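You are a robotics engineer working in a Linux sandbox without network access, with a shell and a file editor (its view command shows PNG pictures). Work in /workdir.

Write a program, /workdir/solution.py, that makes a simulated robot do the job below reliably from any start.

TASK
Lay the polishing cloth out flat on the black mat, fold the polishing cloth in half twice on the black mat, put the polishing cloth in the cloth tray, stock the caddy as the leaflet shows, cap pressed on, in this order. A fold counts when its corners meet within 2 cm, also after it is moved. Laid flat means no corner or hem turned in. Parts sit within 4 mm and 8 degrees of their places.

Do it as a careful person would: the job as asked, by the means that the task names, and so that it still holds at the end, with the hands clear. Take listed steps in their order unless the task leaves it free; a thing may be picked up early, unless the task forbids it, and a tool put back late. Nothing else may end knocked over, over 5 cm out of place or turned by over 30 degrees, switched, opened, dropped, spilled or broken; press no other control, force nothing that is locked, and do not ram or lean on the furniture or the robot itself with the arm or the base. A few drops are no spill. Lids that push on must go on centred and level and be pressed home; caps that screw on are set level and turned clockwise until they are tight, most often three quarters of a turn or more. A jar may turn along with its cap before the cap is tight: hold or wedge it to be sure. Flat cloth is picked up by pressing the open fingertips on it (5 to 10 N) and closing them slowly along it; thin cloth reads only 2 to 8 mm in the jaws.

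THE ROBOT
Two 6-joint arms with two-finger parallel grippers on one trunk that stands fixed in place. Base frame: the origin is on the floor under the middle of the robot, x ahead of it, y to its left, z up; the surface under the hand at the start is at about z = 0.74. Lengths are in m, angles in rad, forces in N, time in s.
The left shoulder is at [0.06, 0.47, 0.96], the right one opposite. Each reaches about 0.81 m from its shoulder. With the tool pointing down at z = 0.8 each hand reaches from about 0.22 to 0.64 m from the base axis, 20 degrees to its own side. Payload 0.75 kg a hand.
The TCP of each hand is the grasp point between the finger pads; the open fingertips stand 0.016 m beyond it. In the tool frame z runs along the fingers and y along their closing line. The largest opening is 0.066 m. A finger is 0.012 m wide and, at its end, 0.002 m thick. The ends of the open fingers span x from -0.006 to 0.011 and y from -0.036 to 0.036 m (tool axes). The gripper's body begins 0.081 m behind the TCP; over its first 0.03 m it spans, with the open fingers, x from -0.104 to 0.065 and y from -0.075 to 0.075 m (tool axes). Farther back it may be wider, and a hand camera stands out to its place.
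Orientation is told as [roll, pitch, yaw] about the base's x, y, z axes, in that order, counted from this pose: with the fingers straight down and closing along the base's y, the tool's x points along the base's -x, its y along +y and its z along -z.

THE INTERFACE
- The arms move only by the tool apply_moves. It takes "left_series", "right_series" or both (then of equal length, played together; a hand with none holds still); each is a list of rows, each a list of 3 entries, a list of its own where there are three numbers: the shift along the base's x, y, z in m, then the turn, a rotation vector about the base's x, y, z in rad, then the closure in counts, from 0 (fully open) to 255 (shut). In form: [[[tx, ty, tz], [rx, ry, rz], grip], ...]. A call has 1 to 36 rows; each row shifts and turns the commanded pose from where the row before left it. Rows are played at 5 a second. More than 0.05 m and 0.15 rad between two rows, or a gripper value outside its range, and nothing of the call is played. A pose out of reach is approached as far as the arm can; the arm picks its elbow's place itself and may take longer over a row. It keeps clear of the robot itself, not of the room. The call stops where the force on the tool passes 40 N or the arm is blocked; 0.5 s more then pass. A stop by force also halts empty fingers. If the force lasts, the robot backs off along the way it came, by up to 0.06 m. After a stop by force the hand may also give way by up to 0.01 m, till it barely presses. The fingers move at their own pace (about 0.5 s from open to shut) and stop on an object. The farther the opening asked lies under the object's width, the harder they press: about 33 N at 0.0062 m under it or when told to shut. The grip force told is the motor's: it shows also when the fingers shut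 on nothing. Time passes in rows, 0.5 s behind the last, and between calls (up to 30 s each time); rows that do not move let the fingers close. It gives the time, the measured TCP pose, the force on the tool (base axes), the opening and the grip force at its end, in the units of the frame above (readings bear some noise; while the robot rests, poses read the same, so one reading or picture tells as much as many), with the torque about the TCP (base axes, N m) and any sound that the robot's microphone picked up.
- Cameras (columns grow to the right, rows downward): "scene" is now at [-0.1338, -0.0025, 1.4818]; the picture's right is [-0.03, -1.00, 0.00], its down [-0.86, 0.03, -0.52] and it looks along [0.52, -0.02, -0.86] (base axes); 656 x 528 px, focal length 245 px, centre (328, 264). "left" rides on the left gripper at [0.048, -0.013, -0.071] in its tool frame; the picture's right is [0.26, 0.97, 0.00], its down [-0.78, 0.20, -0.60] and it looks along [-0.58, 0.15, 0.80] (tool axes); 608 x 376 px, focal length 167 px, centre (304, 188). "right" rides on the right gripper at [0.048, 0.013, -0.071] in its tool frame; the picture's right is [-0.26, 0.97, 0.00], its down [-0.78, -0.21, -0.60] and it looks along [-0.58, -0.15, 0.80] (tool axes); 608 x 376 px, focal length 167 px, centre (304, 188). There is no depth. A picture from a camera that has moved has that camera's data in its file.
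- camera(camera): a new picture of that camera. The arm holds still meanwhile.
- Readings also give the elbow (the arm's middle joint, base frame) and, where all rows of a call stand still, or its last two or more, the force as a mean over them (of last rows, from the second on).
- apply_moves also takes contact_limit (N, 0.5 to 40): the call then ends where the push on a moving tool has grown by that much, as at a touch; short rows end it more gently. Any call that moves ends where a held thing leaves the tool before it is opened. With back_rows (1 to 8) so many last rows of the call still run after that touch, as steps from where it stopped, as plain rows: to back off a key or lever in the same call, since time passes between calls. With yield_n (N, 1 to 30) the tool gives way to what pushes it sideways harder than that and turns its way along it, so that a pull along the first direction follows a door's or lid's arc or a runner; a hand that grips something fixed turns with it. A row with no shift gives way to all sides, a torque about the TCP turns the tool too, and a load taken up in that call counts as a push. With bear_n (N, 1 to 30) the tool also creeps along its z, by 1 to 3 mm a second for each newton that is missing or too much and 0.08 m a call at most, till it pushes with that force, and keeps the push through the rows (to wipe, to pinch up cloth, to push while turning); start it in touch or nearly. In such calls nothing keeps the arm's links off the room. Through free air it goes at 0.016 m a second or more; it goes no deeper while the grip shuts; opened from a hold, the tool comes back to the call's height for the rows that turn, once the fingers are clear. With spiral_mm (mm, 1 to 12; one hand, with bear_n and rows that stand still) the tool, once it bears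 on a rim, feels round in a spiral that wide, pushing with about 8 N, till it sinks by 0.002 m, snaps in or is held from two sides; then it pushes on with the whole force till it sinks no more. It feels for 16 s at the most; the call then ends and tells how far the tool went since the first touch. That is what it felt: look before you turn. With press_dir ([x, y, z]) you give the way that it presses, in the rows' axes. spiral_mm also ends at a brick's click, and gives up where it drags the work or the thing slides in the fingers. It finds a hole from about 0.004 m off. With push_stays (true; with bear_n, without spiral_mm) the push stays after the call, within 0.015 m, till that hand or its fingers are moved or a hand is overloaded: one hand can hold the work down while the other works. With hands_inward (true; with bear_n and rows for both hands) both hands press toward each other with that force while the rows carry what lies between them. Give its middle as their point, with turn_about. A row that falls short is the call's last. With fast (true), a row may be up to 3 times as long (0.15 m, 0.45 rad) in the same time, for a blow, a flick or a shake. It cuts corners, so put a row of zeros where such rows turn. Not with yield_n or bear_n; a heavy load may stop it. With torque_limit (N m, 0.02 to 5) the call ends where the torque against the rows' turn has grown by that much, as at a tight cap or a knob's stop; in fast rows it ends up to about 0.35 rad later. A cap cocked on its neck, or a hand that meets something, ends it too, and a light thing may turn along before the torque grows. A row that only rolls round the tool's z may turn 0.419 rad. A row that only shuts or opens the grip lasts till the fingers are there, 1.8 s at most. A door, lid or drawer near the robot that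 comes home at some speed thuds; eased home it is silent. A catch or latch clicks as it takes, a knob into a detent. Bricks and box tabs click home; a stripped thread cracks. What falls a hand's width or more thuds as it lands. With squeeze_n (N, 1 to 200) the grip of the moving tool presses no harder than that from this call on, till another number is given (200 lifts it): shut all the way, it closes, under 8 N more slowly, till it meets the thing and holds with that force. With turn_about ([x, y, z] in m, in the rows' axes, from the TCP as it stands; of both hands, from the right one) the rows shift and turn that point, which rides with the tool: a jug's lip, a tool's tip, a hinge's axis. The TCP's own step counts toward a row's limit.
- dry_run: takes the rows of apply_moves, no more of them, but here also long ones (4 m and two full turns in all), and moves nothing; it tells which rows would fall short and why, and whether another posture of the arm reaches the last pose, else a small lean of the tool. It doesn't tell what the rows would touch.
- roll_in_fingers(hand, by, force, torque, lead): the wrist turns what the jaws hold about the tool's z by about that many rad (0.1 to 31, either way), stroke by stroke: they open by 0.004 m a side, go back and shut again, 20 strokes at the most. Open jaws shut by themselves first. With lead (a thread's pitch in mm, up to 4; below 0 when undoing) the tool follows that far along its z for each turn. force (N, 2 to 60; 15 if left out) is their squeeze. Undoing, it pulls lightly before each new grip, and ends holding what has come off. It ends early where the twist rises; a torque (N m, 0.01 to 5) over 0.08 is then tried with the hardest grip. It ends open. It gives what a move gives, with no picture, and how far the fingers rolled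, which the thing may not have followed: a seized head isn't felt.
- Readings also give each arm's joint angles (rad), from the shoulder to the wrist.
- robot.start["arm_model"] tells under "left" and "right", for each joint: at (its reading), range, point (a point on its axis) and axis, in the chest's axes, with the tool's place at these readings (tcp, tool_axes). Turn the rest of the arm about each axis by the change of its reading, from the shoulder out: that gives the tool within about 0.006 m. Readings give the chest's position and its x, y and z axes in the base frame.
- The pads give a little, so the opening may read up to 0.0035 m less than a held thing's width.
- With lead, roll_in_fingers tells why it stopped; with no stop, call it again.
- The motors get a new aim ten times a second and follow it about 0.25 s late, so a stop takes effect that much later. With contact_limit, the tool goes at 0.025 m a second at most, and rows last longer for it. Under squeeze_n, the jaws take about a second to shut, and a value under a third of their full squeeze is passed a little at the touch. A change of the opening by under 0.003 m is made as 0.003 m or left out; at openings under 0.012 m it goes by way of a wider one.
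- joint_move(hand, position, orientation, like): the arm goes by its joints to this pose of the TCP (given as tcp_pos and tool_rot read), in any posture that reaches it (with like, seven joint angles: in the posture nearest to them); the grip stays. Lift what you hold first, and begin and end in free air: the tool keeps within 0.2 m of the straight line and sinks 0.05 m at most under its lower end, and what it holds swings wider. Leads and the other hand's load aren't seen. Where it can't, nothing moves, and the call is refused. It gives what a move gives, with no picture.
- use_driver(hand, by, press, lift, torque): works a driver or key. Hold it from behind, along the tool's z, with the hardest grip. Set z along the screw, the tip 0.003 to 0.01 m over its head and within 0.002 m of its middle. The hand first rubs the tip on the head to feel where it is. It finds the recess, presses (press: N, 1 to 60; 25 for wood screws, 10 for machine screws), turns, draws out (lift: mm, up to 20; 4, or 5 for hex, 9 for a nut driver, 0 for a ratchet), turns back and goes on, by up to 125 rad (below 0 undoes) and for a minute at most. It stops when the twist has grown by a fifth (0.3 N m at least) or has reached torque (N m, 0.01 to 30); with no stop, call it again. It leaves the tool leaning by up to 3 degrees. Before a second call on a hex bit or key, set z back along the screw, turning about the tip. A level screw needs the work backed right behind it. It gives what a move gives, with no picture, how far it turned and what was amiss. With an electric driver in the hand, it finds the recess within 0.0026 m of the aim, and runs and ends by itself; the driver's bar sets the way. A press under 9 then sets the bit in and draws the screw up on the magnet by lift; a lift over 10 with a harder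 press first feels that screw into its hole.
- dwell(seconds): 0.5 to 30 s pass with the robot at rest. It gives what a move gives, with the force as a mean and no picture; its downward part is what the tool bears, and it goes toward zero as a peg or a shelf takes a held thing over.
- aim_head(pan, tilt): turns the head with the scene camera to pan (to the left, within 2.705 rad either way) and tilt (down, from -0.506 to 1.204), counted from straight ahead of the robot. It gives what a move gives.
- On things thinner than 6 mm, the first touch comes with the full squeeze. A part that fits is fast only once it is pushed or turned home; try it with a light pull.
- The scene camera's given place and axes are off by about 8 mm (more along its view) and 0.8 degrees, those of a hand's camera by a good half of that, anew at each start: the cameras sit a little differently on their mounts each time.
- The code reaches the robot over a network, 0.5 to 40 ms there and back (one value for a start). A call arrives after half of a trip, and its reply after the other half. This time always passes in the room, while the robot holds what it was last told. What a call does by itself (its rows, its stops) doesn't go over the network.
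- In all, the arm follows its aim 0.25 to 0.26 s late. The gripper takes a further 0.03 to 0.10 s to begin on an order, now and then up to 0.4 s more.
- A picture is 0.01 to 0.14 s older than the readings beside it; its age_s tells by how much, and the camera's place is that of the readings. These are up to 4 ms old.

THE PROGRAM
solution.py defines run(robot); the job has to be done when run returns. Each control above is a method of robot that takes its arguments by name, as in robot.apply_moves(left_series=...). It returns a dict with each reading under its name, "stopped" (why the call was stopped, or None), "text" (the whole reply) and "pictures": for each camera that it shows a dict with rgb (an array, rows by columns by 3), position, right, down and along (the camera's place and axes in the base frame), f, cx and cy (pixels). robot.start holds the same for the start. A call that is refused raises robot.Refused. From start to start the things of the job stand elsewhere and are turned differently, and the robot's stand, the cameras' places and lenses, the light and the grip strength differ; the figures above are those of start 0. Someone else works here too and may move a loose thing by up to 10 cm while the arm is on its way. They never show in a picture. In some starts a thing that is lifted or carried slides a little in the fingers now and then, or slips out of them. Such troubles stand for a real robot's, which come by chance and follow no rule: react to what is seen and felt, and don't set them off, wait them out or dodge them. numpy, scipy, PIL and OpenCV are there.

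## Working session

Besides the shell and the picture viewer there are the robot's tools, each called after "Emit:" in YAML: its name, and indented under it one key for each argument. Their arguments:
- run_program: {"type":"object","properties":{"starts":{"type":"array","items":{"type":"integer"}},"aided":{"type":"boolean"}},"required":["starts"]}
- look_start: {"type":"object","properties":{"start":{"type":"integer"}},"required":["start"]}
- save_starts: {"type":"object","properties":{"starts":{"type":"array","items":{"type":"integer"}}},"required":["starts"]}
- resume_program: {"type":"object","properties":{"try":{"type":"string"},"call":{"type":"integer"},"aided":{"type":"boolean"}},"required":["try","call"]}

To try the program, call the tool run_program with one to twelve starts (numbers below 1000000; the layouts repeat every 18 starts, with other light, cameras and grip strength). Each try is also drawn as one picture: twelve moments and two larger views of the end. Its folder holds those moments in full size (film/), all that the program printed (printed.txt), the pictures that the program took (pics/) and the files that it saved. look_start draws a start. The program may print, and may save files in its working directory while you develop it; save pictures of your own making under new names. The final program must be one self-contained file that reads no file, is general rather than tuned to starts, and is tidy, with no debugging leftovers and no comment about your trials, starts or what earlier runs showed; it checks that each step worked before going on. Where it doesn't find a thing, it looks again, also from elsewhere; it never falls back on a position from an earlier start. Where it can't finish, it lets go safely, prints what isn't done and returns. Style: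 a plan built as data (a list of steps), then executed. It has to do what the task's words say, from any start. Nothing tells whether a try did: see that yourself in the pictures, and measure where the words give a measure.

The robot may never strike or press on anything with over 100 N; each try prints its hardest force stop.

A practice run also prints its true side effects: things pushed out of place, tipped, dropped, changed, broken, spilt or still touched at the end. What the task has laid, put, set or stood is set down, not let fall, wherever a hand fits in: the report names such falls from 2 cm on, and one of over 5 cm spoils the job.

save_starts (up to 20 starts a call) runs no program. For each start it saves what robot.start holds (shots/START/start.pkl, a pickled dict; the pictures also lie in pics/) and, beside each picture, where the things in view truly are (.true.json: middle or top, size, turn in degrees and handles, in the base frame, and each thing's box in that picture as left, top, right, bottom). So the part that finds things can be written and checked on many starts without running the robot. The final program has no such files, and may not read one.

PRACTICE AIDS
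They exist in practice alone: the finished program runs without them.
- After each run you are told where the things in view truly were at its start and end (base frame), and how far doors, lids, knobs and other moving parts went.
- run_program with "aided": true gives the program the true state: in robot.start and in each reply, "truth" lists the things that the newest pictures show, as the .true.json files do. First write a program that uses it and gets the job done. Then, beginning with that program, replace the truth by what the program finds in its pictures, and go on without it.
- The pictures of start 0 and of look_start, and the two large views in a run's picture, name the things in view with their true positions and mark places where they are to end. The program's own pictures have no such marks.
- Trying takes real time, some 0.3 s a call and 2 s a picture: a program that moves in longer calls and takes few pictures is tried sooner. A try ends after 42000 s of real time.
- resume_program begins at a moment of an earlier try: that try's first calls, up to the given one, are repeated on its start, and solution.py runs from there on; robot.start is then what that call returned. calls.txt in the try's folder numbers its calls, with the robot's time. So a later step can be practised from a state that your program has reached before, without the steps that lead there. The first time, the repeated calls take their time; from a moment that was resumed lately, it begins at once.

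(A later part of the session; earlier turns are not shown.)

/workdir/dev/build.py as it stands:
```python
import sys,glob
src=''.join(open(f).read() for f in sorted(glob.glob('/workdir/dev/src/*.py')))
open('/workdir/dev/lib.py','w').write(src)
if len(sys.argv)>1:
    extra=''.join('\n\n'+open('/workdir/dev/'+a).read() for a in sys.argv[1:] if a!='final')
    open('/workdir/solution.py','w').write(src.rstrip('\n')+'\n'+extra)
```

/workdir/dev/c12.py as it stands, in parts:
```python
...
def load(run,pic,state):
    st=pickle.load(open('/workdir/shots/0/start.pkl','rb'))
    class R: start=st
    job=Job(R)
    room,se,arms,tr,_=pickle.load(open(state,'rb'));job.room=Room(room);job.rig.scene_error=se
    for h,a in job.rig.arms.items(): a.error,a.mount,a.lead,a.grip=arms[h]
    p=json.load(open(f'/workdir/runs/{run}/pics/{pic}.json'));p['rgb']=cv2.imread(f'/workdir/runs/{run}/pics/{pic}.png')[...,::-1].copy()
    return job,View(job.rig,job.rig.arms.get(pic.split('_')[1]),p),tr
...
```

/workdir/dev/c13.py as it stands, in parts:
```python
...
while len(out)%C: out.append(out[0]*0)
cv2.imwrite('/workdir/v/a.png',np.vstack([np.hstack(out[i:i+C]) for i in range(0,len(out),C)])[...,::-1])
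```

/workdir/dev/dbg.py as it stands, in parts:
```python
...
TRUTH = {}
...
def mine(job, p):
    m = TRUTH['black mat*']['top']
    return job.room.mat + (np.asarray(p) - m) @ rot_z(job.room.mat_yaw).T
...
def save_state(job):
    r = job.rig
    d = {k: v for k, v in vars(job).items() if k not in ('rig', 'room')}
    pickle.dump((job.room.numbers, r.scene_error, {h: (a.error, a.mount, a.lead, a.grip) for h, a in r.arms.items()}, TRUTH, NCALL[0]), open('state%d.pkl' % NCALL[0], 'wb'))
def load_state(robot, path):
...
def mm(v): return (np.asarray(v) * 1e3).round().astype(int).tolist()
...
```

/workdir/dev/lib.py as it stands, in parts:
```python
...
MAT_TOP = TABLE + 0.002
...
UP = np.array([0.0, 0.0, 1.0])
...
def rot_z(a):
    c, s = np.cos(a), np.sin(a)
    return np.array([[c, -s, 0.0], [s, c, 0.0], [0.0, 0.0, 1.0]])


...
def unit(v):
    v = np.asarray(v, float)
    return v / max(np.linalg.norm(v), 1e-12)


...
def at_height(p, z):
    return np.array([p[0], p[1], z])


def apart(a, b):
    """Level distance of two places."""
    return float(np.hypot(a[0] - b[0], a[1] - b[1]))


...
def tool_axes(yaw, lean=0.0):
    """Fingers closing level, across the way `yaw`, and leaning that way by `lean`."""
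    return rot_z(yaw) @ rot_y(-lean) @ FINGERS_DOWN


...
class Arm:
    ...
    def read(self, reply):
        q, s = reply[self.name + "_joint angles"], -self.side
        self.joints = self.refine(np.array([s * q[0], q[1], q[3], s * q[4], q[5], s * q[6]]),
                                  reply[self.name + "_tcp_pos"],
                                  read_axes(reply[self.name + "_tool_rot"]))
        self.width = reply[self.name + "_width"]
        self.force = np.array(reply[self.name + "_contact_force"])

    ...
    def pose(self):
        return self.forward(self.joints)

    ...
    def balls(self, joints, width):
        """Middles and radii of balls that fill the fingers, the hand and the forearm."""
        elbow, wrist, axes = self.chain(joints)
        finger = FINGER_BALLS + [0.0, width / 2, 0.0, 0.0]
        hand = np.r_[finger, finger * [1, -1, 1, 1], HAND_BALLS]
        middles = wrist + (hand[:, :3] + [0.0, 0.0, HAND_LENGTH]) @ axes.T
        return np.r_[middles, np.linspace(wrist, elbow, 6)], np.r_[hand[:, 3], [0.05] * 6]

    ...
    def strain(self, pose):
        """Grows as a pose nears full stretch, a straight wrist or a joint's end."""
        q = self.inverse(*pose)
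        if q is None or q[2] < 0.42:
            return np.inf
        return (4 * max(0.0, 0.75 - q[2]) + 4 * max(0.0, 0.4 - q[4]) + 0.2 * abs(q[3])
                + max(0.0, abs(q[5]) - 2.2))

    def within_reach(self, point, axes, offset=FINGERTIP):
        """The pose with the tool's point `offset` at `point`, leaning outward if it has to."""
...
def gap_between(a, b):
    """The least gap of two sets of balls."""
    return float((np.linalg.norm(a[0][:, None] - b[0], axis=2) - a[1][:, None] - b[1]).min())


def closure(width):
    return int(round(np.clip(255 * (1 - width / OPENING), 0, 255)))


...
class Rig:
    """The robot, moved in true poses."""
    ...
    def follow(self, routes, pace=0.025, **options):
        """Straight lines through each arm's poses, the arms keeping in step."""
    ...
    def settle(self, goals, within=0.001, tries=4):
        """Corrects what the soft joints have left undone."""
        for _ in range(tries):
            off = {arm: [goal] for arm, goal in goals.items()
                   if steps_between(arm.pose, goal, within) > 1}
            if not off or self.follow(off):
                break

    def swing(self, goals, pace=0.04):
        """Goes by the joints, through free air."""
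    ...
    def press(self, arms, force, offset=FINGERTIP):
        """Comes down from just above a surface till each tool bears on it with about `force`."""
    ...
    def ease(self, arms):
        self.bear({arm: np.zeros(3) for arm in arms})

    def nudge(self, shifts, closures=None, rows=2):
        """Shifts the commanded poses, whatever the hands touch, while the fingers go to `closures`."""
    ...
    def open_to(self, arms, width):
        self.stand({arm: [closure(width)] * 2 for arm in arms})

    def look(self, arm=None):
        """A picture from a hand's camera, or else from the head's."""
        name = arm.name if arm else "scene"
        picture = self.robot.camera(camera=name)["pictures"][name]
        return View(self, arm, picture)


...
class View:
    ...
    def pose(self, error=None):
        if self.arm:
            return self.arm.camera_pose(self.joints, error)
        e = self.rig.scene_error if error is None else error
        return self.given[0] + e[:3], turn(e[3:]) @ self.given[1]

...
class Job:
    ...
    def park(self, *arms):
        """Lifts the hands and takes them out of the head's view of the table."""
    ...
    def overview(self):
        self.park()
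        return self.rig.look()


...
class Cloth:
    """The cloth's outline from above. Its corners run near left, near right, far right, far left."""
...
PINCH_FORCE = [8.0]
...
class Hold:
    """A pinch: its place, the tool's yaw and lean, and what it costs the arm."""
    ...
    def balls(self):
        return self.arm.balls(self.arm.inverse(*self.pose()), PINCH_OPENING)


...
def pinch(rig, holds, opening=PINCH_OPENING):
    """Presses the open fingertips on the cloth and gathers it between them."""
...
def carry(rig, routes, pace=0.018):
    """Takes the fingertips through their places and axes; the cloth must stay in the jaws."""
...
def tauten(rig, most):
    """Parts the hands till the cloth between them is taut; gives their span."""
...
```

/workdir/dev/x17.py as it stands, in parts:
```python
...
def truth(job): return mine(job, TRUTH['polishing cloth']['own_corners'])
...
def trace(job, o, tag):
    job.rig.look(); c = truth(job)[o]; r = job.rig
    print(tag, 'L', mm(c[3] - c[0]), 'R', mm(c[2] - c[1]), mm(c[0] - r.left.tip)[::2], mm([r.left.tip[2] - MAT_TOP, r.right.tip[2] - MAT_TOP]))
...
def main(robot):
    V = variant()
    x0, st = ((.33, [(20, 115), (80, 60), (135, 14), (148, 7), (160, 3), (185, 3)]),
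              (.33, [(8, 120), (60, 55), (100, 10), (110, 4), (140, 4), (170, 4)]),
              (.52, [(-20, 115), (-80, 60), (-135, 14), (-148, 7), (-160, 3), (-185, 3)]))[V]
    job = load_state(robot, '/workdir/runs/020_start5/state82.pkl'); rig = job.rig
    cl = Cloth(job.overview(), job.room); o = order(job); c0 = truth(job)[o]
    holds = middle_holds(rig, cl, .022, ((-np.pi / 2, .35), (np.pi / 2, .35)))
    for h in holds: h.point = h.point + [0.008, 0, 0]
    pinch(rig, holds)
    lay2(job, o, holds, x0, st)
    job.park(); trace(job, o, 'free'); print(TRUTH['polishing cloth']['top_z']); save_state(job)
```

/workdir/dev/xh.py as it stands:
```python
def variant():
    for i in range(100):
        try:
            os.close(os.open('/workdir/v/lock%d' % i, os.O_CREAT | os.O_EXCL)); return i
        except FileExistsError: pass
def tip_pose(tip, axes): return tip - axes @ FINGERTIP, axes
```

Emit:
resume_program:
  try: "020_start5"
  call: 82
  aided: true

```text
start 5: the program ran to its end; ended at 165 s after 34 calls; force stops 0; side effects: none; picture: runs/027_start5/film.png
truly, at the start (base frame, m): polishing cloth middle [0.409, 0.319, 0.741], its own corners [[0.254, 0.477, 0.741], [0.251, 0.175, 0.741], [0.555, 0.167, 0.742], [0.558, 0.467, 0.741]], 100% lying open; black mat top [0.455, -0.05, 0.742], turned -90.0 degrees; cloth tray top [0.38, -0.397, 0.744], turned -94.0 degrees; cleaning caddy middle [0.594, 0.324, 0.756], turned 98.0 degrees; dropper bottle middle [0.705, -0.269, 0.78], turned 14.0 degrees; dust blower middle [0.714, -0.375, 0.797], turned 174.0 degrees; swab tube middle [0.567, -0.531, 0.78], turned 108.0 degrees; dropper cap middle [0.612, -0.306, 0.75], turned 33.0 degrees; cloth tray middle [0.38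, -0.397, 0.752], turned -94.0 degrees
truly, at the end (base frame, m): polishing cloth middle [0.455, -0.048, 0.745], its own corners [[0.365, 0.106, 0.743], [0.377, -0.196, 0.743], [0.4, -0.197, 0.743], [0.401, 0.104, 0.743]], 52% lying open; black mat top [0.455, -0.05, 0.742], turned -90.0 degrees; cloth tray top [0.38, -0.397, 0.744], turned -94.0 degrees; cleaning caddy middle [0.594, 0.324, 0.756], turned 98.0 degrees; dropper bottle middle [0.705, -0.269, 0.78], turned 14.0 degrees; dust blower middle [0.714, -0.375, 0.797], turned 174.0 degrees; swab tube middle [0.567, -0.531, 0.78], turned 108.0 degrees; dropper cap middle [0.612, -0.306, 0.75], turned 33.0 degrees; cloth tray middle [0.38, -0.397, 0.752], turned -94.0 degrees
  pinch l w2.3 r w2.2
  span 0.268
hang L [9, -8, 5] R [6, 0, 2] [0, -141] [173, 170]
20,115 L [15, -3, 0] R [15, -2, 0] [-13, -116] [117, 117]
80,60 L [30, -3, 0] R [16, -1, -1] [-86, -57] [58, 57]
135,14 L [28, -4, 0] R [17, -1, 0] [-135, -11] [12, 13]
148,7 L [31, -2, 0] R [20, -3, 0] [-136, -6] [7, 7]
160,3 L [31, -3, 0] R [21, -3, 0] [-136, -5] [6, 6]
185,3 L [32, -3, 0] R [21, -2, 0] [-137, -5] [6, 6]
free L [36, -2, 0] R [23, -1, 0] [164, -292] [293, 288]
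0.77
```

Emit:
resume_program:
  try: "020_start5"
  call: 82
  aided: true

```text
start 5: the program ran to its end; ended at 168 s after 33 calls; force stops 0; side effects: none; picture: runs/028_start5/film.png
truly, at the start (base frame, m): polishing cloth middle [0.409, 0.319, 0.741], its own corners [[0.254, 0.477, 0.741], [0.251, 0.175, 0.741], [0.555, 0.167, 0.742], [0.558, 0.467, 0.741]], 100% lying open; black mat top [0.455, -0.05, 0.742], turned -90.0 degrees; cloth tray top [0.38, -0.397, 0.744], turned -94.0 degrees; cleaning caddy middle [0.594, 0.324, 0.756], turned 98.0 degrees; dropper bottle middle [0.705, -0.269, 0.78], turned 14.0 degrees; dust blower middle [0.714, -0.375, 0.797], turned 174.0 degrees; swab tube middle [0.567, -0.531, 0.78], turned 108.0 degrees; dropper cap middle [0.612, -0.306, 0.75], turned 33.0 degrees; cloth tray middle [0.38, -0.397, 0.752], turned -94.0 degrees
truly, at the end (base frame, m): polishing cloth middle [0.473, -0.047, 0.747], its own corners [[0.377, 0.1, 0.743], [0.414, -0.2, 0.743], [0.438, -0.202, 0.743], [0.406, 0.098, 0.743]], 48% lying open; black mat top [0.455, -0.05, 0.742], turned -90.0 degrees; cloth tray top [0.38, -0.397, 0.744], turned -94.0 degrees; cleaning caddy middle [0.594, 0.324, 0.756], turned 98.0 degrees; dropper bottle middle [0.705, -0.269, 0.78], turned 14.0 degrees; dust blower middle [0.714, -0.375, 0.797], turned 174.0 degrees; swab tube middle [0.567, -0.531, 0.78], turned 108.0 degrees; dropper cap middle [0.612, -0.306, 0.75], turned 33.0 degrees; cloth tray middle [0.38, -0.397, 0.752], turned -94.0 degrees
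  pinch l w2.3 r w2.3
  span 0.266
hang L [9, -9, 5] R [6, -1, 1] [1, -141] [172, 170]
8,120 L [9, -6, 1] R [13, -1, 0] [-6, -121] [122, 122]
60,55 L [30, -4, 0] R [13, 0, 0] [-72, -53] [54, 53]
100,10 L [28, -4, 0] R [14, 0, 0] [-108, -8] [9, 10]
110,4 L [28, -5, 0] R [20, -2, 0] [-107, -6] [7, 7]
140,4 L [28, -4, 0] R [20, -2, 0] [-107, -6] [7, 6]
170,4 L [28, -4, 0] R [21, -2, 0] [-107, -6] [7, 6]
free L [29, -2, 0] R [24, -2, 0] [176, -292] [293, 288]
0.77
```

Emit:
resume_program:
  try: "020_start5"
  call: 82
  aided: true

```text
start 5: the program ran to its end; ended at 167 s after 35 calls; force stops 0; side effects: none; picture: runs/029_start5/film.png
truly, at the start (base frame, m): polishing cloth middle [0.409, 0.319, 0.741], its own corners [[0.254, 0.477, 0.741], [0.251, 0.175, 0.741], [0.555, 0.167, 0.742], [0.558, 0.467, 0.741]], 100% lying open; black mat top [0.455, -0.05, 0.742], turned -90.0 degrees; cloth tray top [0.38, -0.397, 0.744], turned -94.0 degrees; cleaning caddy middle [0.594, 0.324, 0.756], turned 98.0 degrees; dropper bottle middle [0.705, -0.269, 0.78], turned 14.0 degrees; dust blower middle [0.714, -0.375, 0.797], turned 174.0 degrees; swab tube middle [0.567, -0.531, 0.78], turned 108.0 degrees; dropper cap middle [0.612, -0.306, 0.75], turned 33.0 degrees; cloth tray middle [0.38, -0.397, 0.752], turned -94.0 degrees
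truly, at the end (base frame, m): polishing cloth middle [0.41, -0.047, 0.744], its own corners [[0.48, 0.111, 0.743], [0.482, -0.192, 0.743], [0.484, -0.195, 0.745], [0.478, 0.105, 0.745]], 53% lying open; black mat top [0.455, -0.05, 0.742], turned -90.0 degrees; cloth tray top [0.38, -0.397, 0.744], turned -94.0 degrees; cleaning caddy middle [0.594, 0.324, 0.756], turned 98.0 degrees; dropper bottle middle [0.705, -0.269, 0.78], turned 14.0 degrees; dust blower middle [0.714, -0.375, 0.797], turned 174.0 degrees; swab tube middle [0.567, -0.531, 0.78], turned 108.0 degrees; dropper cap middle [0.612, -0.306, 0.75], turned 33.0 degrees; cloth tray middle [0.38, -0.397, 0.752], turned -94.0 degrees
  pinch l w2.3 r w2.3
  span 0.266
hang L [2, -6, 7] R [4, -2, 1] [-3, -142] [165, 165]
-20,115 L [0, -12, 2] R [17, 0, 2] [13, -111] [112, 115]
-80,60 L [-1, -12, 2] R [23, -2, 0] [77, -63] [64, 61]
-135,14 L [6, -6, 0] R [10, -1, 1] [124, -16] [17, 18]
-148,7 L [-1, -6, 2] R [3, -3, 2] [131, -10] [11, 10]
-160,3 L [-2, -5, 2] R [2, -3, 2] [133, -5] [6, 5]
-185,3 L [-2, -5, 2] R [2, -3, 2] [133, -5] [6, 6]
free L [-2, -6, 2] R [2, -3, 2] [280, -283] [284, 278]
0.758
```

```bash
cd /workdir; python3 - <<'E'
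s=open('dev/x17.py').read()
s=s.replace("job.rig.look(); c = truth(job)[o]","job.rig.look(job.rig.left); job.rig.look(job.rig.right); c = truth(job)[o]")
s=s.replace("""(.33, [(20, 115), (80, 60), (135, 14), (148, 7), (160, 3), (185, 3)]),
              (.33, [(8, 120), (60, 55), (100, 10), (110, 4), (140, 4), (170, 4)]),""","""(.33, [(10, 135), (20, 115), (40, 95), (60, 78), (80, 60), (110, 35), (135, 14)]),""")
open('dev/x17.py','w').write(s)
E
python3 dev/build.py dbg.py xh.py x17.py; rm -f v/lock*
cat > dev/hs.py <<'E'
# hs.py RUN side [cols] [i j]: hand pictures of one side, cropped
import sys,glob,cv2,numpy as np,os
cols=int(sys.argv[3]) if len(sys.argv)>3 else 4
fs=[f for r in sys.argv[1].split(',') for s in sys.argv[2].split(',') for f in sorted(glob.glob(f'/workdir/runs/{r}/pics/*{s}.png'),key=lambda f:int(os.path.basename(f).split('_')[0]))[slice(*map(int,sys.argv[4:6])) if len(sys.argv)>5 else slice(None)]]
ims=[]
for f in fs:
    im=np.ascontiguousarray(cv2.imread(f)[::-1,::-1][90:330,110:498]); im=cv2.resize(im,(465,288))
    cv2.putText(im,os.path.basename(f)[:5],(4,16),0,0.5,(0,0,255),2);ims.append(im)
while len(ims)%cols: ims.append(ims[0]*0)
cv2.imwrite('/workdir/v/a.png',np.vstack([np.hstack(ims[i:i+cols]) for i in range(0,len(ims),cols)]));print(len(fs))
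E
```

```text
(no output)
```

Emit:
resume_program:
  try: "020_start5"
  call: 82
  aided: true

```text
start 5: the program ran to its end; ended at 164 s after 44 calls; force stops 0; side effects: none; picture: runs/030_start5/film.png
truly, at the start (base frame, m): polishing cloth middle [0.409, 0.319, 0.741], its own corners [[0.254, 0.477, 0.741], [0.251, 0.175, 0.741], [0.555, 0.167, 0.742], [0.558, 0.467, 0.741]], 100% lying open; black mat top [0.455, -0.05, 0.742], turned -90.0 degrees; cloth tray top [0.38, -0.397, 0.744], turned -94.0 degrees; cleaning caddy middle [0.594, 0.324, 0.756], turned 98.0 degrees; dropper bottle middle [0.705, -0.269, 0.78], turned 14.0 degrees; dust blower middle [0.714, -0.375, 0.797], turned 174.0 degrees; swab tube middle [0.567, -0.531, 0.78], turned 108.0 degrees; dropper cap middle [0.612, -0.306, 0.75], turned 33.0 degrees; cloth tray middle [0.38, -0.397, 0.752], turned -94.0 degrees
truly, at the end (base frame, m): polishing cloth middle [0.412, -0.051, 0.745], its own corners [[0.328, 0.104, 0.743], [0.334, -0.198, 0.743], [0.352, -0.2, 0.743], [0.354, 0.102, 0.744]], 51% lying open; black mat top [0.455, -0.05, 0.742], turned -90.0 degrees; cloth tray top [0.38, -0.397, 0.744], turned -94.0 degrees; cleaning caddy middle [0.594, 0.324, 0.756], turned 98.0 degrees; dropper bottle middle [0.705, -0.269, 0.78], turned 14.0 degrees; dust blower middle [0.714, -0.375, 0.797], turned 174.0 degrees; swab tube middle [0.567, -0.531, 0.78], turned 108.0 degrees; dropper cap middle [0.612, -0.306, 0.75], turned 33.0 degrees; cloth tray middle [0.38, -0.397, 0.752], turned -94.0 degrees
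   [call 92 stopped: stopped in row 6 (left hand): the held thing left the tool; the commanded pose is now the measured one]
  pinch l w2.3 r w2.3
  span 0.265
hang L [9, -8, 4] R [5, -1, 1] [1, -140] [171, 170]
10,135 L [1, -9, 0] R [6, 0, 0] [-3, -136] [137, 137]
20,115 L [20, -4, 0] R [11, -1, 0] [-23, -112] [113, 114]
40,95 L [33, -3, 0] R [11, 0, 0] [-57, -93] [94, 95]
60,78 L [33, -2, 0] R [11, 0, 0] [-74, -76] [77, 78]
80,60 L [32, -2, 0] R [11, 1, 0] [-92, -59] [60, 60]
110,35 L [32, -2, 1] R [12, 2, 0] [-121, -33] [34, 34]
135,14 L [27, -2, 1] R [18, -3, 0] [-135, -12] [13, 14]
free L [26, -2, 1] R [18, -2, 0] [127, -289] [290, 285]
0.772
```

```bash
cd /workdir; ls runs/030_start5/pics | grep png | tail -22 | tr '\n' ' '; python3 dev/hs.py 030_start5 left,right 4 -9 -1
```

```text
102_scene.png 104_scene.png 122_left.png 123_right.png 125_left.png 126_right.png 128_left.png 129_right.png 131_left.png 132_right.png 134_left.png 135_right.png 137_left.png 138_right.png 140_left.png 141_right.png 143_left.png 144_right.png 149_left.png 150_right.png 16
```

View /workdir/v/a.png

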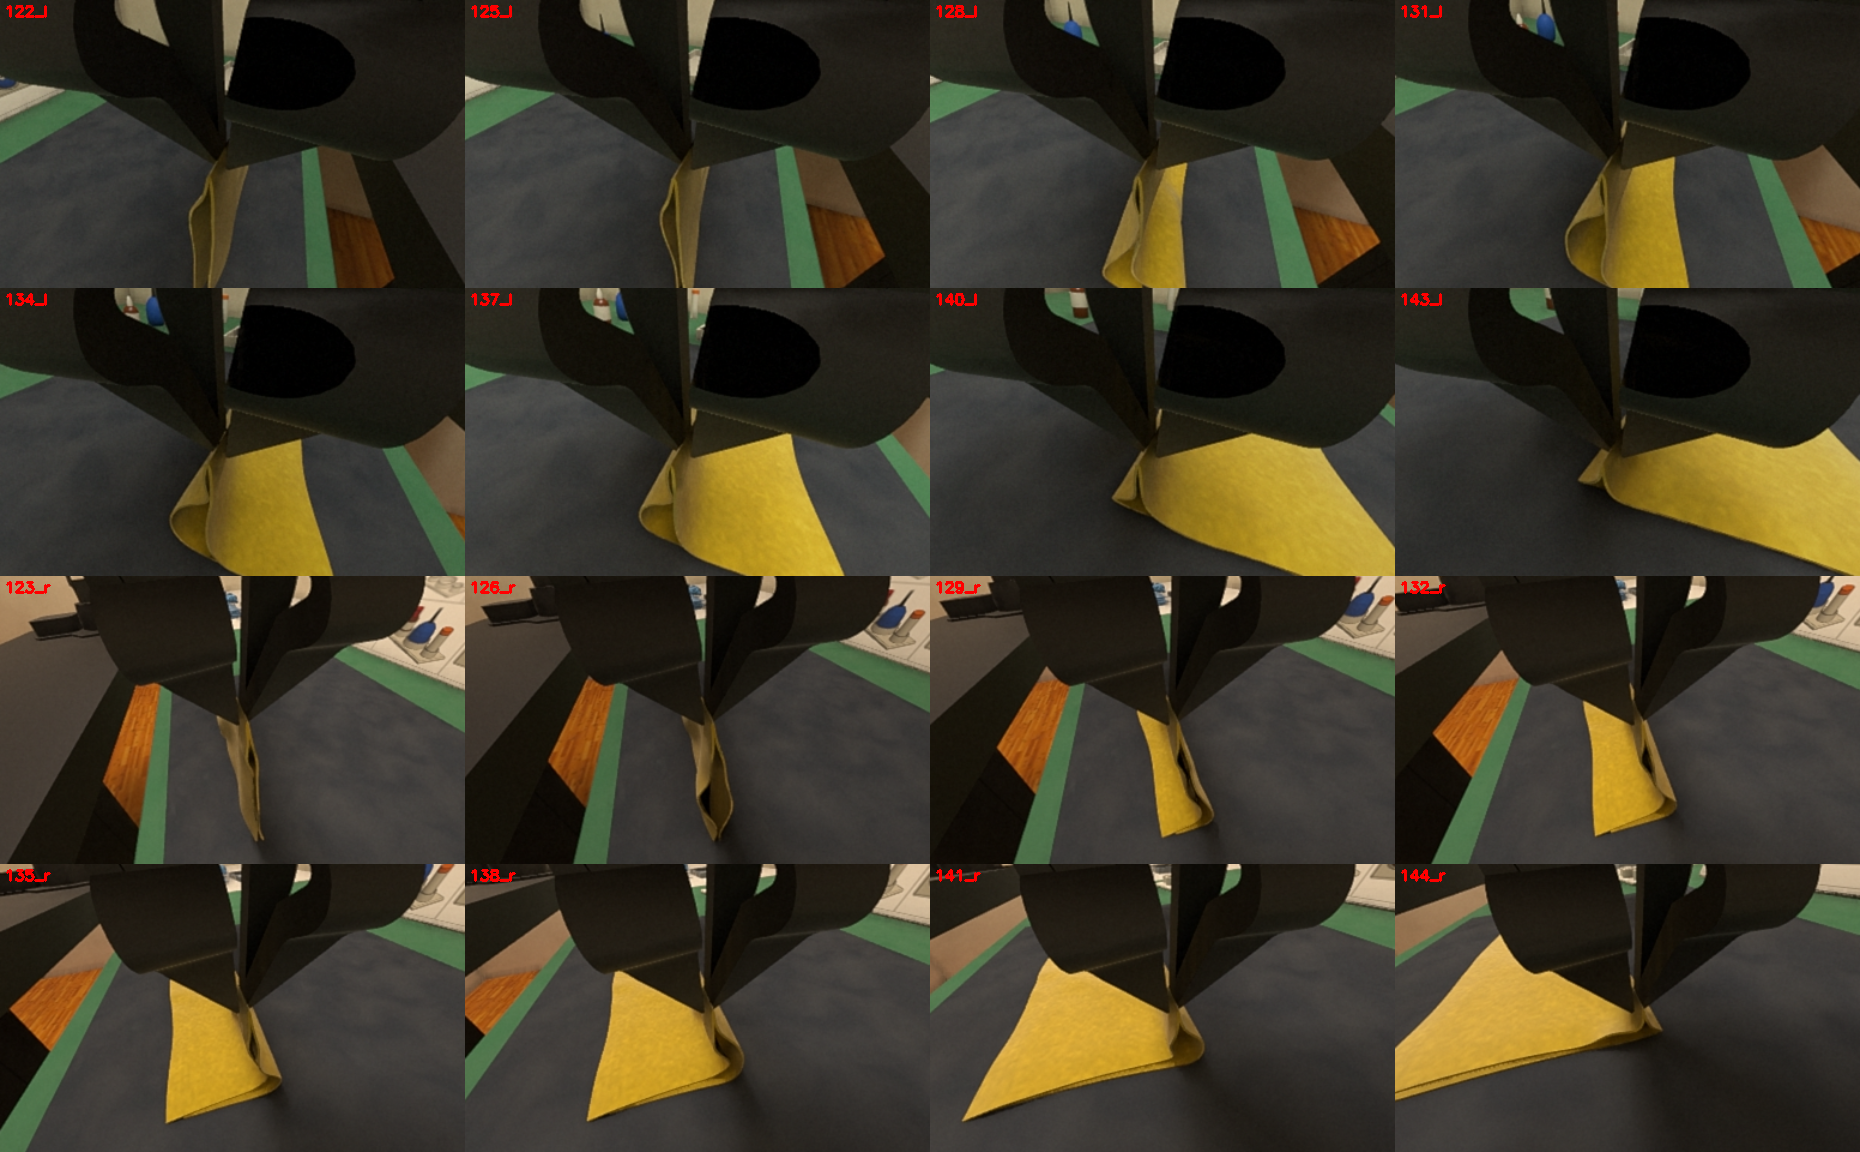

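```bash
cd /workdir; python3 - <<'E'
s=open('dev/x17.py').read()
i=s.index("    x0, st ="); j=s.index("    job = load_state")
s=s[:i]+"""    A = [(0, 150), (60, 132), (120, 112), (170, 85), (220, 48), (260, 14)]
    x0, st = ((.295, A), (.56, [(-a, b) for a, b in A]))[V]
"""+s[j:]
open('dev/x17.py','w').write(s)
E
python3 dev/build.py dbg.py xh.py x17.py; rm -f v/lock*
```

```text
(no output)
```

Emit:
resume_program:
  try: "020_start5"
  call: 82
  aided: true

```text
start 5: the program ran to its end; ended at 175 s after 42 calls; force stops 0; side effects: none; picture: runs/031_start5/film.png
truly, at the start (base frame, m): polishing cloth middle [0.409, 0.319, 0.741], its own corners [[0.254, 0.477, 0.741], [0.251, 0.175, 0.741], [0.555, 0.167, 0.742], [0.558, 0.467, 0.741]], 100% lying open; black mat top [0.455, -0.05, 0.742], turned -90.0 degrees; cloth tray top [0.38, -0.397, 0.744], turned -94.0 degrees; cleaning caddy middle [0.594, 0.324, 0.756], turned 98.0 degrees; dropper bottle middle [0.705, -0.269, 0.78], turned 14.0 degrees; dust blower middle [0.714, -0.375, 0.797], turned 174.0 degrees; swab tube middle [0.567, -0.531, 0.78], turned 108.0 degrees; dropper cap middle [0.612, -0.306, 0.75], turned 33.0 degrees; cloth tray middle [0.38, -0.397, 0.752], turned -94.0 degrees
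truly, at the end (base frame, m): polishing cloth middle [0.494, -0.051, 0.744], its own corners [[0.416, 0.105, 0.744], [0.421, -0.197, 0.744], [0.427, -0.201, 0.743], [0.426, 0.101, 0.743]], 54% lying open; black mat top [0.455, -0.05, 0.742], turned -90.0 degrees; cloth tray top [0.38, -0.397, 0.744], turned -94.0 degrees; cleaning caddy middle [0.594, 0.324, 0.756], turned 98.0 degrees; dropper bottle middle [0.705, -0.269, 0.78], turned 14.0 degrees; dust blower middle [0.714, -0.375, 0.797], turned 174.0 degrees; swab tube middle [0.567, -0.531, 0.78], turned 108.0 degrees; dropper cap middle [0.612, -0.306, 0.75], turned 33.0 degrees; cloth tray middle [0.38, -0.397, 0.752], turned -94.0 degrees
  pinch l w2.9 r w2.9
  span 0.266
hang L [5, -8, 5] R [6, -4, 3] [5, -141] [173, 172]
0,150 L [3, -7, 5] R [6, -4, 3] [2, -141] [152, 150]
60,132 L [35, -8, 0] R [19, -4, 0] [-42, -127] [128, 130]
120,112 L [11, -4, 0] R [8, -4, 0] [-59, -108] [109, 110]
170,85 L [11, -5, -1] R [7, -5, -1] [-89, -82] [84, 84]
220,48 L [10, -4, -1] R [7, -5, -1] [-117, -45] [47, 46]
260,14 L [10, -5, -1] R [5, -4, -1] [-137, -10] [12, 13]
free L [10, -4, -1] R [6, -4, -1] [215, -292] [294, 290]
0.756
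```

Emit:
resume_program:
  try: "020_start5"
  call: 82
  aided: true

```text
start 5: the program ran to its end; ended at 175 s after 42 calls; force stops 0; side effects: none; picture: runs/032_start5/film.png
truly, at the start (base frame, m): polishing cloth middle [0.409, 0.319, 0.741], its own corners [[0.254, 0.477, 0.741], [0.251, 0.175, 0.741], [0.555, 0.167, 0.742], [0.558, 0.467, 0.741]], 100% lying open; black mat top [0.455, -0.05, 0.742], turned -90.0 degrees; cloth tray top [0.38, -0.397, 0.744], turned -94.0 degrees; cleaning caddy middle [0.594, 0.324, 0.756], turned 98.0 degrees; dropper bottle middle [0.705, -0.269, 0.78], turned 14.0 degrees; dust blower middle [0.714, -0.375, 0.797], turned 174.0 degrees; swab tube middle [0.567, -0.531, 0.78], turned 108.0 degrees; dropper cap middle [0.612, -0.306, 0.75], turned 33.0 degrees; cloth tray middle [0.38, -0.397, 0.752], turned -94.0 degrees
truly, at the end (base frame, m): polishing cloth middle [0.359, -0.045, 0.744], its own corners [[0.43, 0.111, 0.743], [0.43, -0.192, 0.743], [0.43, -0.196, 0.747], [0.431, 0.106, 0.744]], 53% lying open; black mat top [0.455, -0.05, 0.742], turned -90.0 degrees; cloth tray top [0.38, -0.397, 0.744], turned -94.0 degrees; cleaning caddy middle [0.594, 0.324, 0.756], turned 98.0 degrees; dropper bottle middle [0.705, -0.269, 0.78], turned 14.0 degrees; dust blower middle [0.714, -0.375, 0.797], turned 174.0 degrees; swab tube middle [0.567, -0.531, 0.78], turned 108.0 degrees; dropper cap middle [0.612, -0.306, 0.75], turned 33.0 degrees; cloth tray middle [0.38, -0.397, 0.752], turned -94.0 degrees
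  pinch l w2.9 r w2.9
  span 0.268
hang L [5, -4, 9] R [5, -3, 0] [-1, -143] [165, 163]
0,150 L [1, -4, 7] R [5, -2, 0] [1, -143] [144, 151]
-60,132 L [-1, -8, 3] R [2, -5, 2] [19, -136] [137, 130]
-120,112 L [1, -5, 0] R [1, -4, 3] [49, -115] [116, 117]
-170,85 L [1, -5, 1] R [0, -4, 4] [82, -87] [88, 87]
-220,48 L [2, -5, 1] R [0, -4, 4] [110, -50] [51, 50]
-260,14 L [2, -6, 1] R [0, -4, 4] [128, -17] [18, 17]
free L [1, -5, 1] R [0, -4, 4] [229, -283] [284, 278]
0.757
```

```bash
cd /workdir
ls runs/032_start5/*.pkl; cat > dev/x18.py <<'E'
def report(job, cl, on_mat): pass
def truth(job): return mine(job, TRUTH['polishing cloth']['own_corners'])
def one_pinch(job, hold, opening, force, rows=7):
    rig = job.rig; arm = hold.arm
    arm.grip = closure(opening)
    rig.swing({arm: arm.within_reach(hold.point + 0.06 * UP, hold.pose()[1])})
    low = {arm: hold.pose(0.008)}
    rig.follow({arm: [low[arm]]}, .018); rig.settle(low, .001, 3)
    rig.press(low, force); f = arm.force[2]
    rig.nudge({arm: 0 * UP}, 255, rows=rows); w = arm.width
    rig.ease(low)
    return f, w
def main(robot):
    V = variant()
    job = load_state(robot, '/workdir/runs/032_start5/state124.pkl'); rig = job.rig
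    cl = Cloth(job.overview(), job.room); c0 = truth(job); print(mm(cl.corners[:, :2]))
    near, far = cl.corners[:2, 0].mean(), cl.corners[2:, 0].mean(); y0 = cl.centre[1]
    T = [[(0, -25, 66, 8, 0), (-64, -25, 48, 8, 0), (0, 40, 66, 8, 0), (-64, 40, 48, 8, 0), (-100, -25, 66, 14, .5), (-100, 40, 66, 14, .5), (-32, -25, 36, 8, 0), (-32, 25, 66, 8, 0)]][V]
    for dy, dx, op, F, lean in T:
        hold = Hold(rig.right, np.array([(far if dx < 0 else near) + dx / 1e3, y0 + dy / 1e3, MAT_TOP + .001]), 0.0, lean)
        f, w = one_pinch(job, hold, op / 1e3, F)
        rig.look(rig.right); rig.look(); c1 = truth(job)
        rig.press([rig.right], 5.0); rig.nudge({rig.right: 0 * UP}, closure(op / 1e3), rows=6); rig.ease([rig.right])
        rig.nudge({rig.right: .04 * UP}); rig.look(); c2 = truth(job)
        print((dy, dx, op, F, lean), 'f%.0f w%.1f' % (f, w * 1e3), 'moved', mm((c1 - c0)[:, 1]), 'gaps', mm(c2[3] - c2[0])[:2], mm(c2[2] - c2[1])[:2], 'len', mm(c2[0, 1] - c2[1, 1])); c0 = c2
    job.overview()
E
python3 dev/build.py dbg.py xh.py x18.py; rm -f v/lock*
```

```text
runs/032_start5/state124.pkl
```

Emit:
resume_program:
  try: "032_start5"
  call: 124
  aided: true

```text
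start 5: the program ran to its end; ended at 370 s after 135 calls; force stops 0; side effects: none; picture: runs/033_start5/film.png
truly, at the start (base frame, m): polishing cloth middle [0.409, 0.319, 0.741], its own corners [[0.254, 0.477, 0.741], [0.251, 0.175, 0.741], [0.555, 0.167, 0.742], [0.558, 0.467, 0.741]], 100% lying open; black mat top [0.455, -0.05, 0.742], turned -90.0 degrees; cloth tray top [0.38, -0.397, 0.744], turned -94.0 degrees; cleaning caddy middle [0.594, 0.324, 0.756], turned 98.0 degrees; dropper bottle middle [0.705, -0.269, 0.78], turned 14.0 degrees; dust blower middle [0.714, -0.375, 0.797], turned 174.0 degrees; swab tube middle [0.567, -0.531, 0.78], turned 108.0 degrees; dropper cap middle [0.612, -0.306, 0.75], turned 33.0 degrees; cloth tray middle [0.38, -0.397, 0.752], turned -94.0 degrees
truly, at the end (base frame, m): polishing cloth middle [0.354, -0.056, 0.745], its own corners [[0.379, 0.119, 0.743], [0.441, -0.177, 0.743], [0.432, -0.204, 0.744], [0.422, 0.085, 0.743]], 53% lying open; black mat top [0.455, -0.05, 0.742], turned -90.0 degrees; cloth tray top [0.38, -0.397, 0.744], turned -94.0 degrees; cleaning caddy middle [0.594, 0.324, 0.756], turned 98.0 degrees; dropper bottle middle [0.705, -0.269, 0.78], turned 14.0 degrees; dust blower middle [0.714, -0.375, 0.797], turned 174.0 degrees; swab tube middle [0.567, -0.531, 0.78], turned 108.0 degrees; dropper cap middle [0.612, -0.306, 0.75], turned 33.0 degrees; cloth tray middle [0.38, -0.397, 0.752], turned -94.0 degrees
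[[290, 105], [287, -195], [434, -191], [428, 115]]
(0, -25, 66, 8, 0) f9 w7.2 moved [-18, 40, 41, -37] gaps [19, -26] [-5, -15] len 293
(-64, -25, 48, 8, 0) f8 w2.7 moved [-11, 0, 38, -23] gaps [27, -39] [-4, -22] len 268
(0, 40, 66, 8, 0) f7 w2.9 moved [-6, -3, 2, -3] gaps [27, -36] [-6, -20] len 299
   [call 183 stopped: stopped in row 6 (right hand): the held thing left the tool; the commanded pose is now the measured one]
(-64, 40, 48, 8, 0) f8 w6.9 moved [-20, -23, -21, -21] gaps [30, -35] [-13, -24] len 296
(-100, -25, 66, 14, 0.5) f14 w4.2 moved [-22, 22, 30, -24] gaps [23, -38] [-17, -32] len 264
(-100, 40, 66, 14, 0.5) f16 w6.8 moved [-11, -27, -23, -8] gaps [29, -33] [-13, -33] len 282
(-32, -25, 36, 8, 0) f8 w1.8 moved [2, -7, 5, -14] gaps [40, -45] [-5, -22] len 298
(-32, 25, 66, 8, 0) f9 w3.9 moved [-18, -4, -4, -2] gaps [43, -34] [-9, -27] len 296
```

```bash
cd /workdir; python3 dev/hs.py 033_start5 right 4 -8 1000
```

```text
8
```

View /workdir/v/a.png

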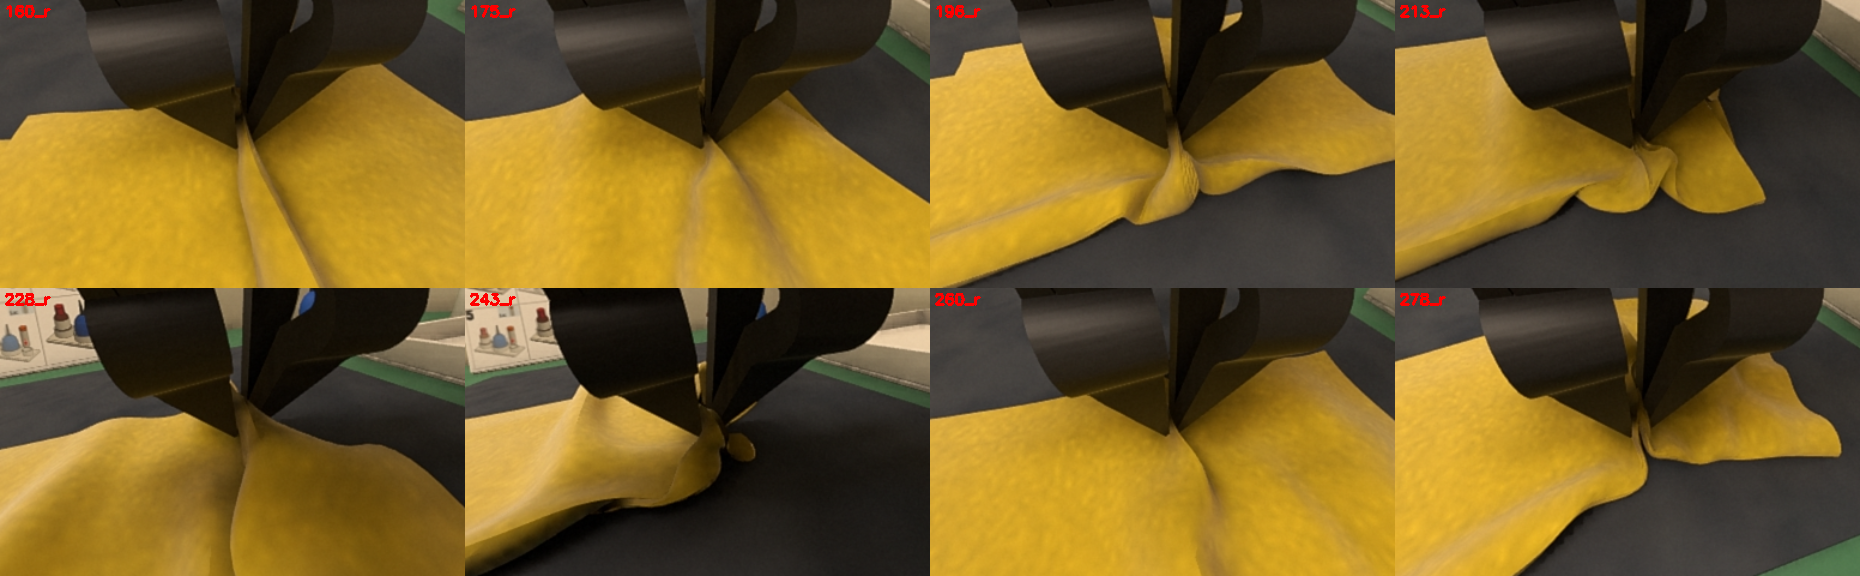

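```bash
cd /workdir
cat > dev/t4.py <<'E'
import sys,pickle
exec(open('/workdir/dev/lib.py').read())
class R: start=pickle.load(open('/workdir/shots/5/start.pkl','rb'))
rig=Rig(R)
for xn,y in ((.325,-.05),(.355,-.05),(.355,-.08),(.385,-.05),(.385,-.08)):
  for sp in (.085,):
    out=[]
    for (an,af),yn,yf,ln,lf in itertools.product(((rig.left,rig.right),(rig.right,rig.left)),(0,np.pi),(0,np.pi),np.arange(-.2,.75,.05),np.arange(-.2,.75,.05)):
        # lean>0: body away from the other hand
        hn=Hold(an,np.array([xn,y,MAT_TOP]),yn,ln if yn==0 else -ln); hf=Hold(af,np.array([xn+sp,y,MAT_TOP]),yf,-lf if yf==0 else lf)
        if not np.isfinite(an.strain(hn.pose())+af.strain(hf.pose())): continue
        bn,bf=hn.balls(),hf.balls()
        g=gap_between(bn,bf)
        m,r=bn; plat=np.min(np.hypot(np.maximum(m[:,0]-.175,0),np.maximum(m[:,2]-.85,0))-r)
        if g>.012 and plat>.01: out.append((round(max(abs(ln),abs(lf)),2),an.name,round(yn,1),round(ln,2),round(yf,1),round(lf,2),round(g,3),round(plat,3),round(an.strain(hn.pose()),1),round(af.strain(hf.pose()),1)))
    out.sort(); seen=set(); print(xn,y,sp)
    for o in out:
        if (o[1],o[2],o[4]) not in seen: seen.add((o[1],o[2],o[4])); print('   ',*o)
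E
python3 dev/t4.py
```

```text
0.325 -0.05 0.085
    0.4 left 0 0.4 0 0.3 0.013 0.047 0.1 0.6
0.355 -0.05 0.085
    0.6 left 0 0.6 0 0.1 0.013 0.044 0.1 0.1
0.355 -0.08 0.085
    0.5 left 0 0.5 0 0.2 0.013 0.065 0.2 0.0
0.385 -0.05 0.085
    0.7 left 3.1 0.7 0 -0.05 0.013 0.012 0.2 0.0
0.385 -0.08 0.085
```

```bash
cd /workdir; cat > dev/x19.py <<'E'
def report(job, cl, on_mat): pass
def truth(job): return mine(job, TRUTH['polishing cloth']['own_corners'])
def trace(job, tag, hands=False):
    r = job.rig
    if hands: r.look(r.left); r.look(r.right)
    r.look(); c = truth(job)
    print(tag, [mm(p - c.mean(0)) for p in c], 'worst', mm(max(np.linalg.norm(a - b) for a in c for b in c)))
def lay3(job, holds, turned, end, way):
    rig = job.rig
    top = MAT_TOP + .17
    middle = at_height(np.mean([h.point for h in holds], 0), top)
    spokes = [at_height(h.point - middle, 0.0) for h in holds]
    def go(st, pace): carry(rig, {h.arm: [(p + rot_z(a) @ s, tool_axes(h.yaw + a, h.lean)) for p, a in st] for h, s in zip(holds, spokes)}, pace)
    go([(middle, 0)], .02)
    if len(holds) > 1: span = tauten(rig, apart(*spokes) + 0.004); spokes = [span / 2 * unit(s) for s in spokes]
    trace(job, 'hang', True)
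    start = at_height(end - .26 * way, top)
    go([(middle + np.clip(2 * s - 1, 0, 1) * (start - middle), min(1, 1.5 * s) * turned) for s in np.linspace(0, 1, 7)[1:]], .02)
    for b, z in ((260, 150), (200, 132), (140, 112), (90, 85), (40, 48), (0, 16)):
        go([(at_height(end - b / 1e3 * way, MAT_TOP + z / 1e3), turned)], .015)
        if b in (140, 0): trace(job, b, b > 0)
    rig.open_to([h.arm for h in holds], 0.03)
def main(robot):
    V = variant(); op, F, two = ((.048, 8, 1), (.052, 14, 1), (.05, 12, 0))[V]; PINCH_FORCE[0] = F; print(op, F, two)
    job = load_state(robot, '/workdir/runs/032_start5/state124.pkl'); rig = job.rig
    cl = Cloth(job.overview(), job.room); c0 = truth(job)
    near, far = cl.corners[:2, 0].mean(), cl.corners[2:, 0].mean(); y0 = c0[:, 1].mean()
    if two: holds = [Hold(rig.left, np.array([far - .022 - .087, y0, MAT_TOP + .001]), 0.0, .4), Hold(rig.right, np.array([far - .022, y0, MAT_TOP + .001]), 0.0, -.3)]
    else: holds = [Hold(rig.right, np.array([far - .068, y0, MAT_TOP + .001]), 0.0, 0)]
    pinch(rig, holds, op); rig.look(); print('moved', mm((truth(job) - c0)[:, 1]))
    lay3(job, holds, -np.pi / 2, np.array([.30, -.10, 0]), np.array([-1., 0, 0]))
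    job.park(); trace(job, 'free'); print(TRUTH['polishing cloth']['top_z']); save_state(job)
E
python3 dev/build.py dbg.py xh.py x19.py; rm -f v/lock*
```

```text
(no output)
```

Emit:
resume_program:
  try: "032_start5"
  call: 124
  aided: true

```text
start 5: the program ran to its end; ended at 181 s after 3 calls; force stops 0; side effects: none; picture: runs/034_start5/film.png
truly, at the start (base frame, m): polishing cloth middle [0.409, 0.319, 0.741], its own corners [[0.254, 0.477, 0.741], [0.251, 0.175, 0.741], [0.555, 0.167, 0.742], [0.558, 0.467, 0.741]], 100% lying open; black mat top [0.455, -0.05, 0.742], turned -90.0 degrees; cloth tray top [0.38, -0.397, 0.744], turned -94.0 degrees; cleaning caddy middle [0.594, 0.324, 0.756], turned 98.0 degrees; dropper bottle middle [0.705, -0.269, 0.78], turned 14.0 degrees; dust blower middle [0.714, -0.375, 0.797], turned 174.0 degrees; swab tube middle [0.567, -0.531, 0.78], turned 108.0 degrees; dropper cap middle [0.612, -0.306, 0.75], turned 33.0 degrees; cloth tray middle [0.38, -0.397, 0.752], turned -94.0 degrees
truly, at the end (base frame, m): polishing cloth middle [0.359, -0.045, 0.744], its own corners [[0.43, 0.111, 0.743], [0.43, -0.192, 0.743], [0.43, -0.196, 0.747], [0.431, 0.106, 0.744]], 53% lying open; black mat top [0.455, -0.05, 0.742], turned -90.0 degrees; cloth tray top [0.38, -0.397, 0.744], turned -94.0 degrees; cleaning caddy middle [0.594, 0.324, 0.756], turned 98.0 degrees; dropper bottle middle [0.705, -0.269, 0.78], turned 14.0 degrees; dust blower middle [0.714, -0.375, 0.797], turned 174.0 degrees; swab tube middle [0.567, -0.531, 0.78], turned 108.0 degrees; dropper cap middle [0.612, -0.306, 0.75], turned 33.0 degrees; cloth tray middle [0.38, -0.397, 0.752], turned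 -94.0 degrees; leaflet middle [0.857, 0.046, 0.873], turned -85.0 degrees
0.048 8 1
ERR Failed("a place is out of the right arm's reach") ['main:1223', 'pinch:877', 'follow:311']
```

Emit:
resume_program:
  try: "032_start5"
  call: 124
  aided: true

```text
start 5: the program ran to its end; ended at 181 s after 3 calls; force stops 0; side effects: none; picture: runs/035_start5/film.png
truly, at the start (base frame, m): polishing cloth middle [0.409, 0.319, 0.741], its own corners [[0.254, 0.477, 0.741], [0.251, 0.175, 0.741], [0.555, 0.167, 0.742], [0.558, 0.467, 0.741]], 100% lying open; black mat top [0.455, -0.05, 0.742], turned -90.0 degrees; cloth tray top [0.38, -0.397, 0.744], turned -94.0 degrees; cleaning caddy middle [0.594, 0.324, 0.756], turned 98.0 degrees; dropper bottle middle [0.705, -0.269, 0.78], turned 14.0 degrees; dust blower middle [0.714, -0.375, 0.797], turned 174.0 degrees; swab tube middle [0.567, -0.531, 0.78], turned 108.0 degrees; dropper cap middle [0.612, -0.306, 0.75], turned 33.0 degrees; cloth tray middle [0.38, -0.397, 0.752], turned -94.0 degrees
truly, at the end (base frame, m): polishing cloth middle [0.359, -0.045, 0.744], its own corners [[0.43, 0.111, 0.743], [0.43, -0.192, 0.743], [0.43, -0.196, 0.747], [0.431, 0.106, 0.744]], 53% lying open; black mat top [0.455, -0.05, 0.742], turned -90.0 degrees; cloth tray top [0.38, -0.397, 0.744], turned -94.0 degrees; cleaning caddy middle [0.594, 0.324, 0.756], turned 98.0 degrees; dropper bottle middle [0.705, -0.269, 0.78], turned 14.0 degrees; dust blower middle [0.714, -0.375, 0.797], turned 174.0 degrees; swab tube middle [0.567, -0.531, 0.78], turned 108.0 degrees; dropper cap middle [0.612, -0.306, 0.75], turned 33.0 degrees; cloth tray middle [0.38, -0.397, 0.752], turned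 -94.0 degrees; leaflet middle [0.857, 0.046, 0.873], turned -85.0 degrees
0.052 14 1
ERR Failed("a place is out of the right arm's reach") ['main:1223', 'pinch:877', 'follow:311']
```

Emit:
resume_program:
  try: "032_start5"
  call: 124
  aided: true

```text
start 5: the program ran to its end; ended at 216 s after 34 calls; force stops 0; side effects: none; picture: runs/036_start5/film.png
truly, at the start (base frame, m): polishing cloth middle [0.409, 0.319, 0.741], its own corners [[0.254, 0.477, 0.741], [0.251, 0.175, 0.741], [0.555, 0.167, 0.742], [0.558, 0.467, 0.741]], 100% lying open; black mat top [0.455, -0.05, 0.742], turned -90.0 degrees; cloth tray top [0.38, -0.397, 0.744], turned -94.0 degrees; cleaning caddy middle [0.594, 0.324, 0.756], turned 98.0 degrees; dropper bottle middle [0.705, -0.269, 0.78], turned 14.0 degrees; dust blower middle [0.714, -0.375, 0.797], turned 174.0 degrees; swab tube middle [0.567, -0.531, 0.78], turned 108.0 degrees; dropper cap middle [0.612, -0.306, 0.75], turned 33.0 degrees; cloth tray middle [0.38, -0.397, 0.752], turned -94.0 degrees
truly, at the end (base frame, m): polishing cloth middle [0.349, -0.103, 0.747], its own corners [[0.424, -0.179, 0.744], [0.416, -0.177, 0.743], [0.407, -0.181, 0.743], [0.419, -0.175, 0.747]], 26% lying open; black mat top [0.455, -0.05, 0.742], turned -90.0 degrees; cloth tray top [0.38, -0.397, 0.744], turned -94.0 degrees; cleaning caddy middle [0.594, 0.324, 0.756], turned 98.0 degrees; dropper bottle middle [0.705, -0.269, 0.78], turned 14.0 degrees; dust blower middle [0.714, -0.375, 0.797], turned 174.0 degrees; swab tube middle [0.567, -0.531, 0.78], turned 108.0 degrees; dropper cap middle [0.612, -0.306, 0.75], turned 33.0 degrees; cloth tray middle [0.38, -0.397, 0.752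], turned -94.0 degrees
0.05 12 0
  pinch r w8.3
moved [-21, 17, 16, -25]
hang [[3, 8, -7], [8, -11, 1], [5, -22, 4], [-17, 25, 2]] worst 52
140 [[6, -3, 0], [-6, -2, 0], [-17, -6, 0], [16, 10, 0]] worst 37
0 [[6, -3, 0], [-2, -2, 0], [-10, -6, -1], [7, 12, 3]] worst 25
free [[8, -1, 0], [-1, 1, -1], [-9, -3, -1], [2, 3, 3]] worst 17
0.776
```

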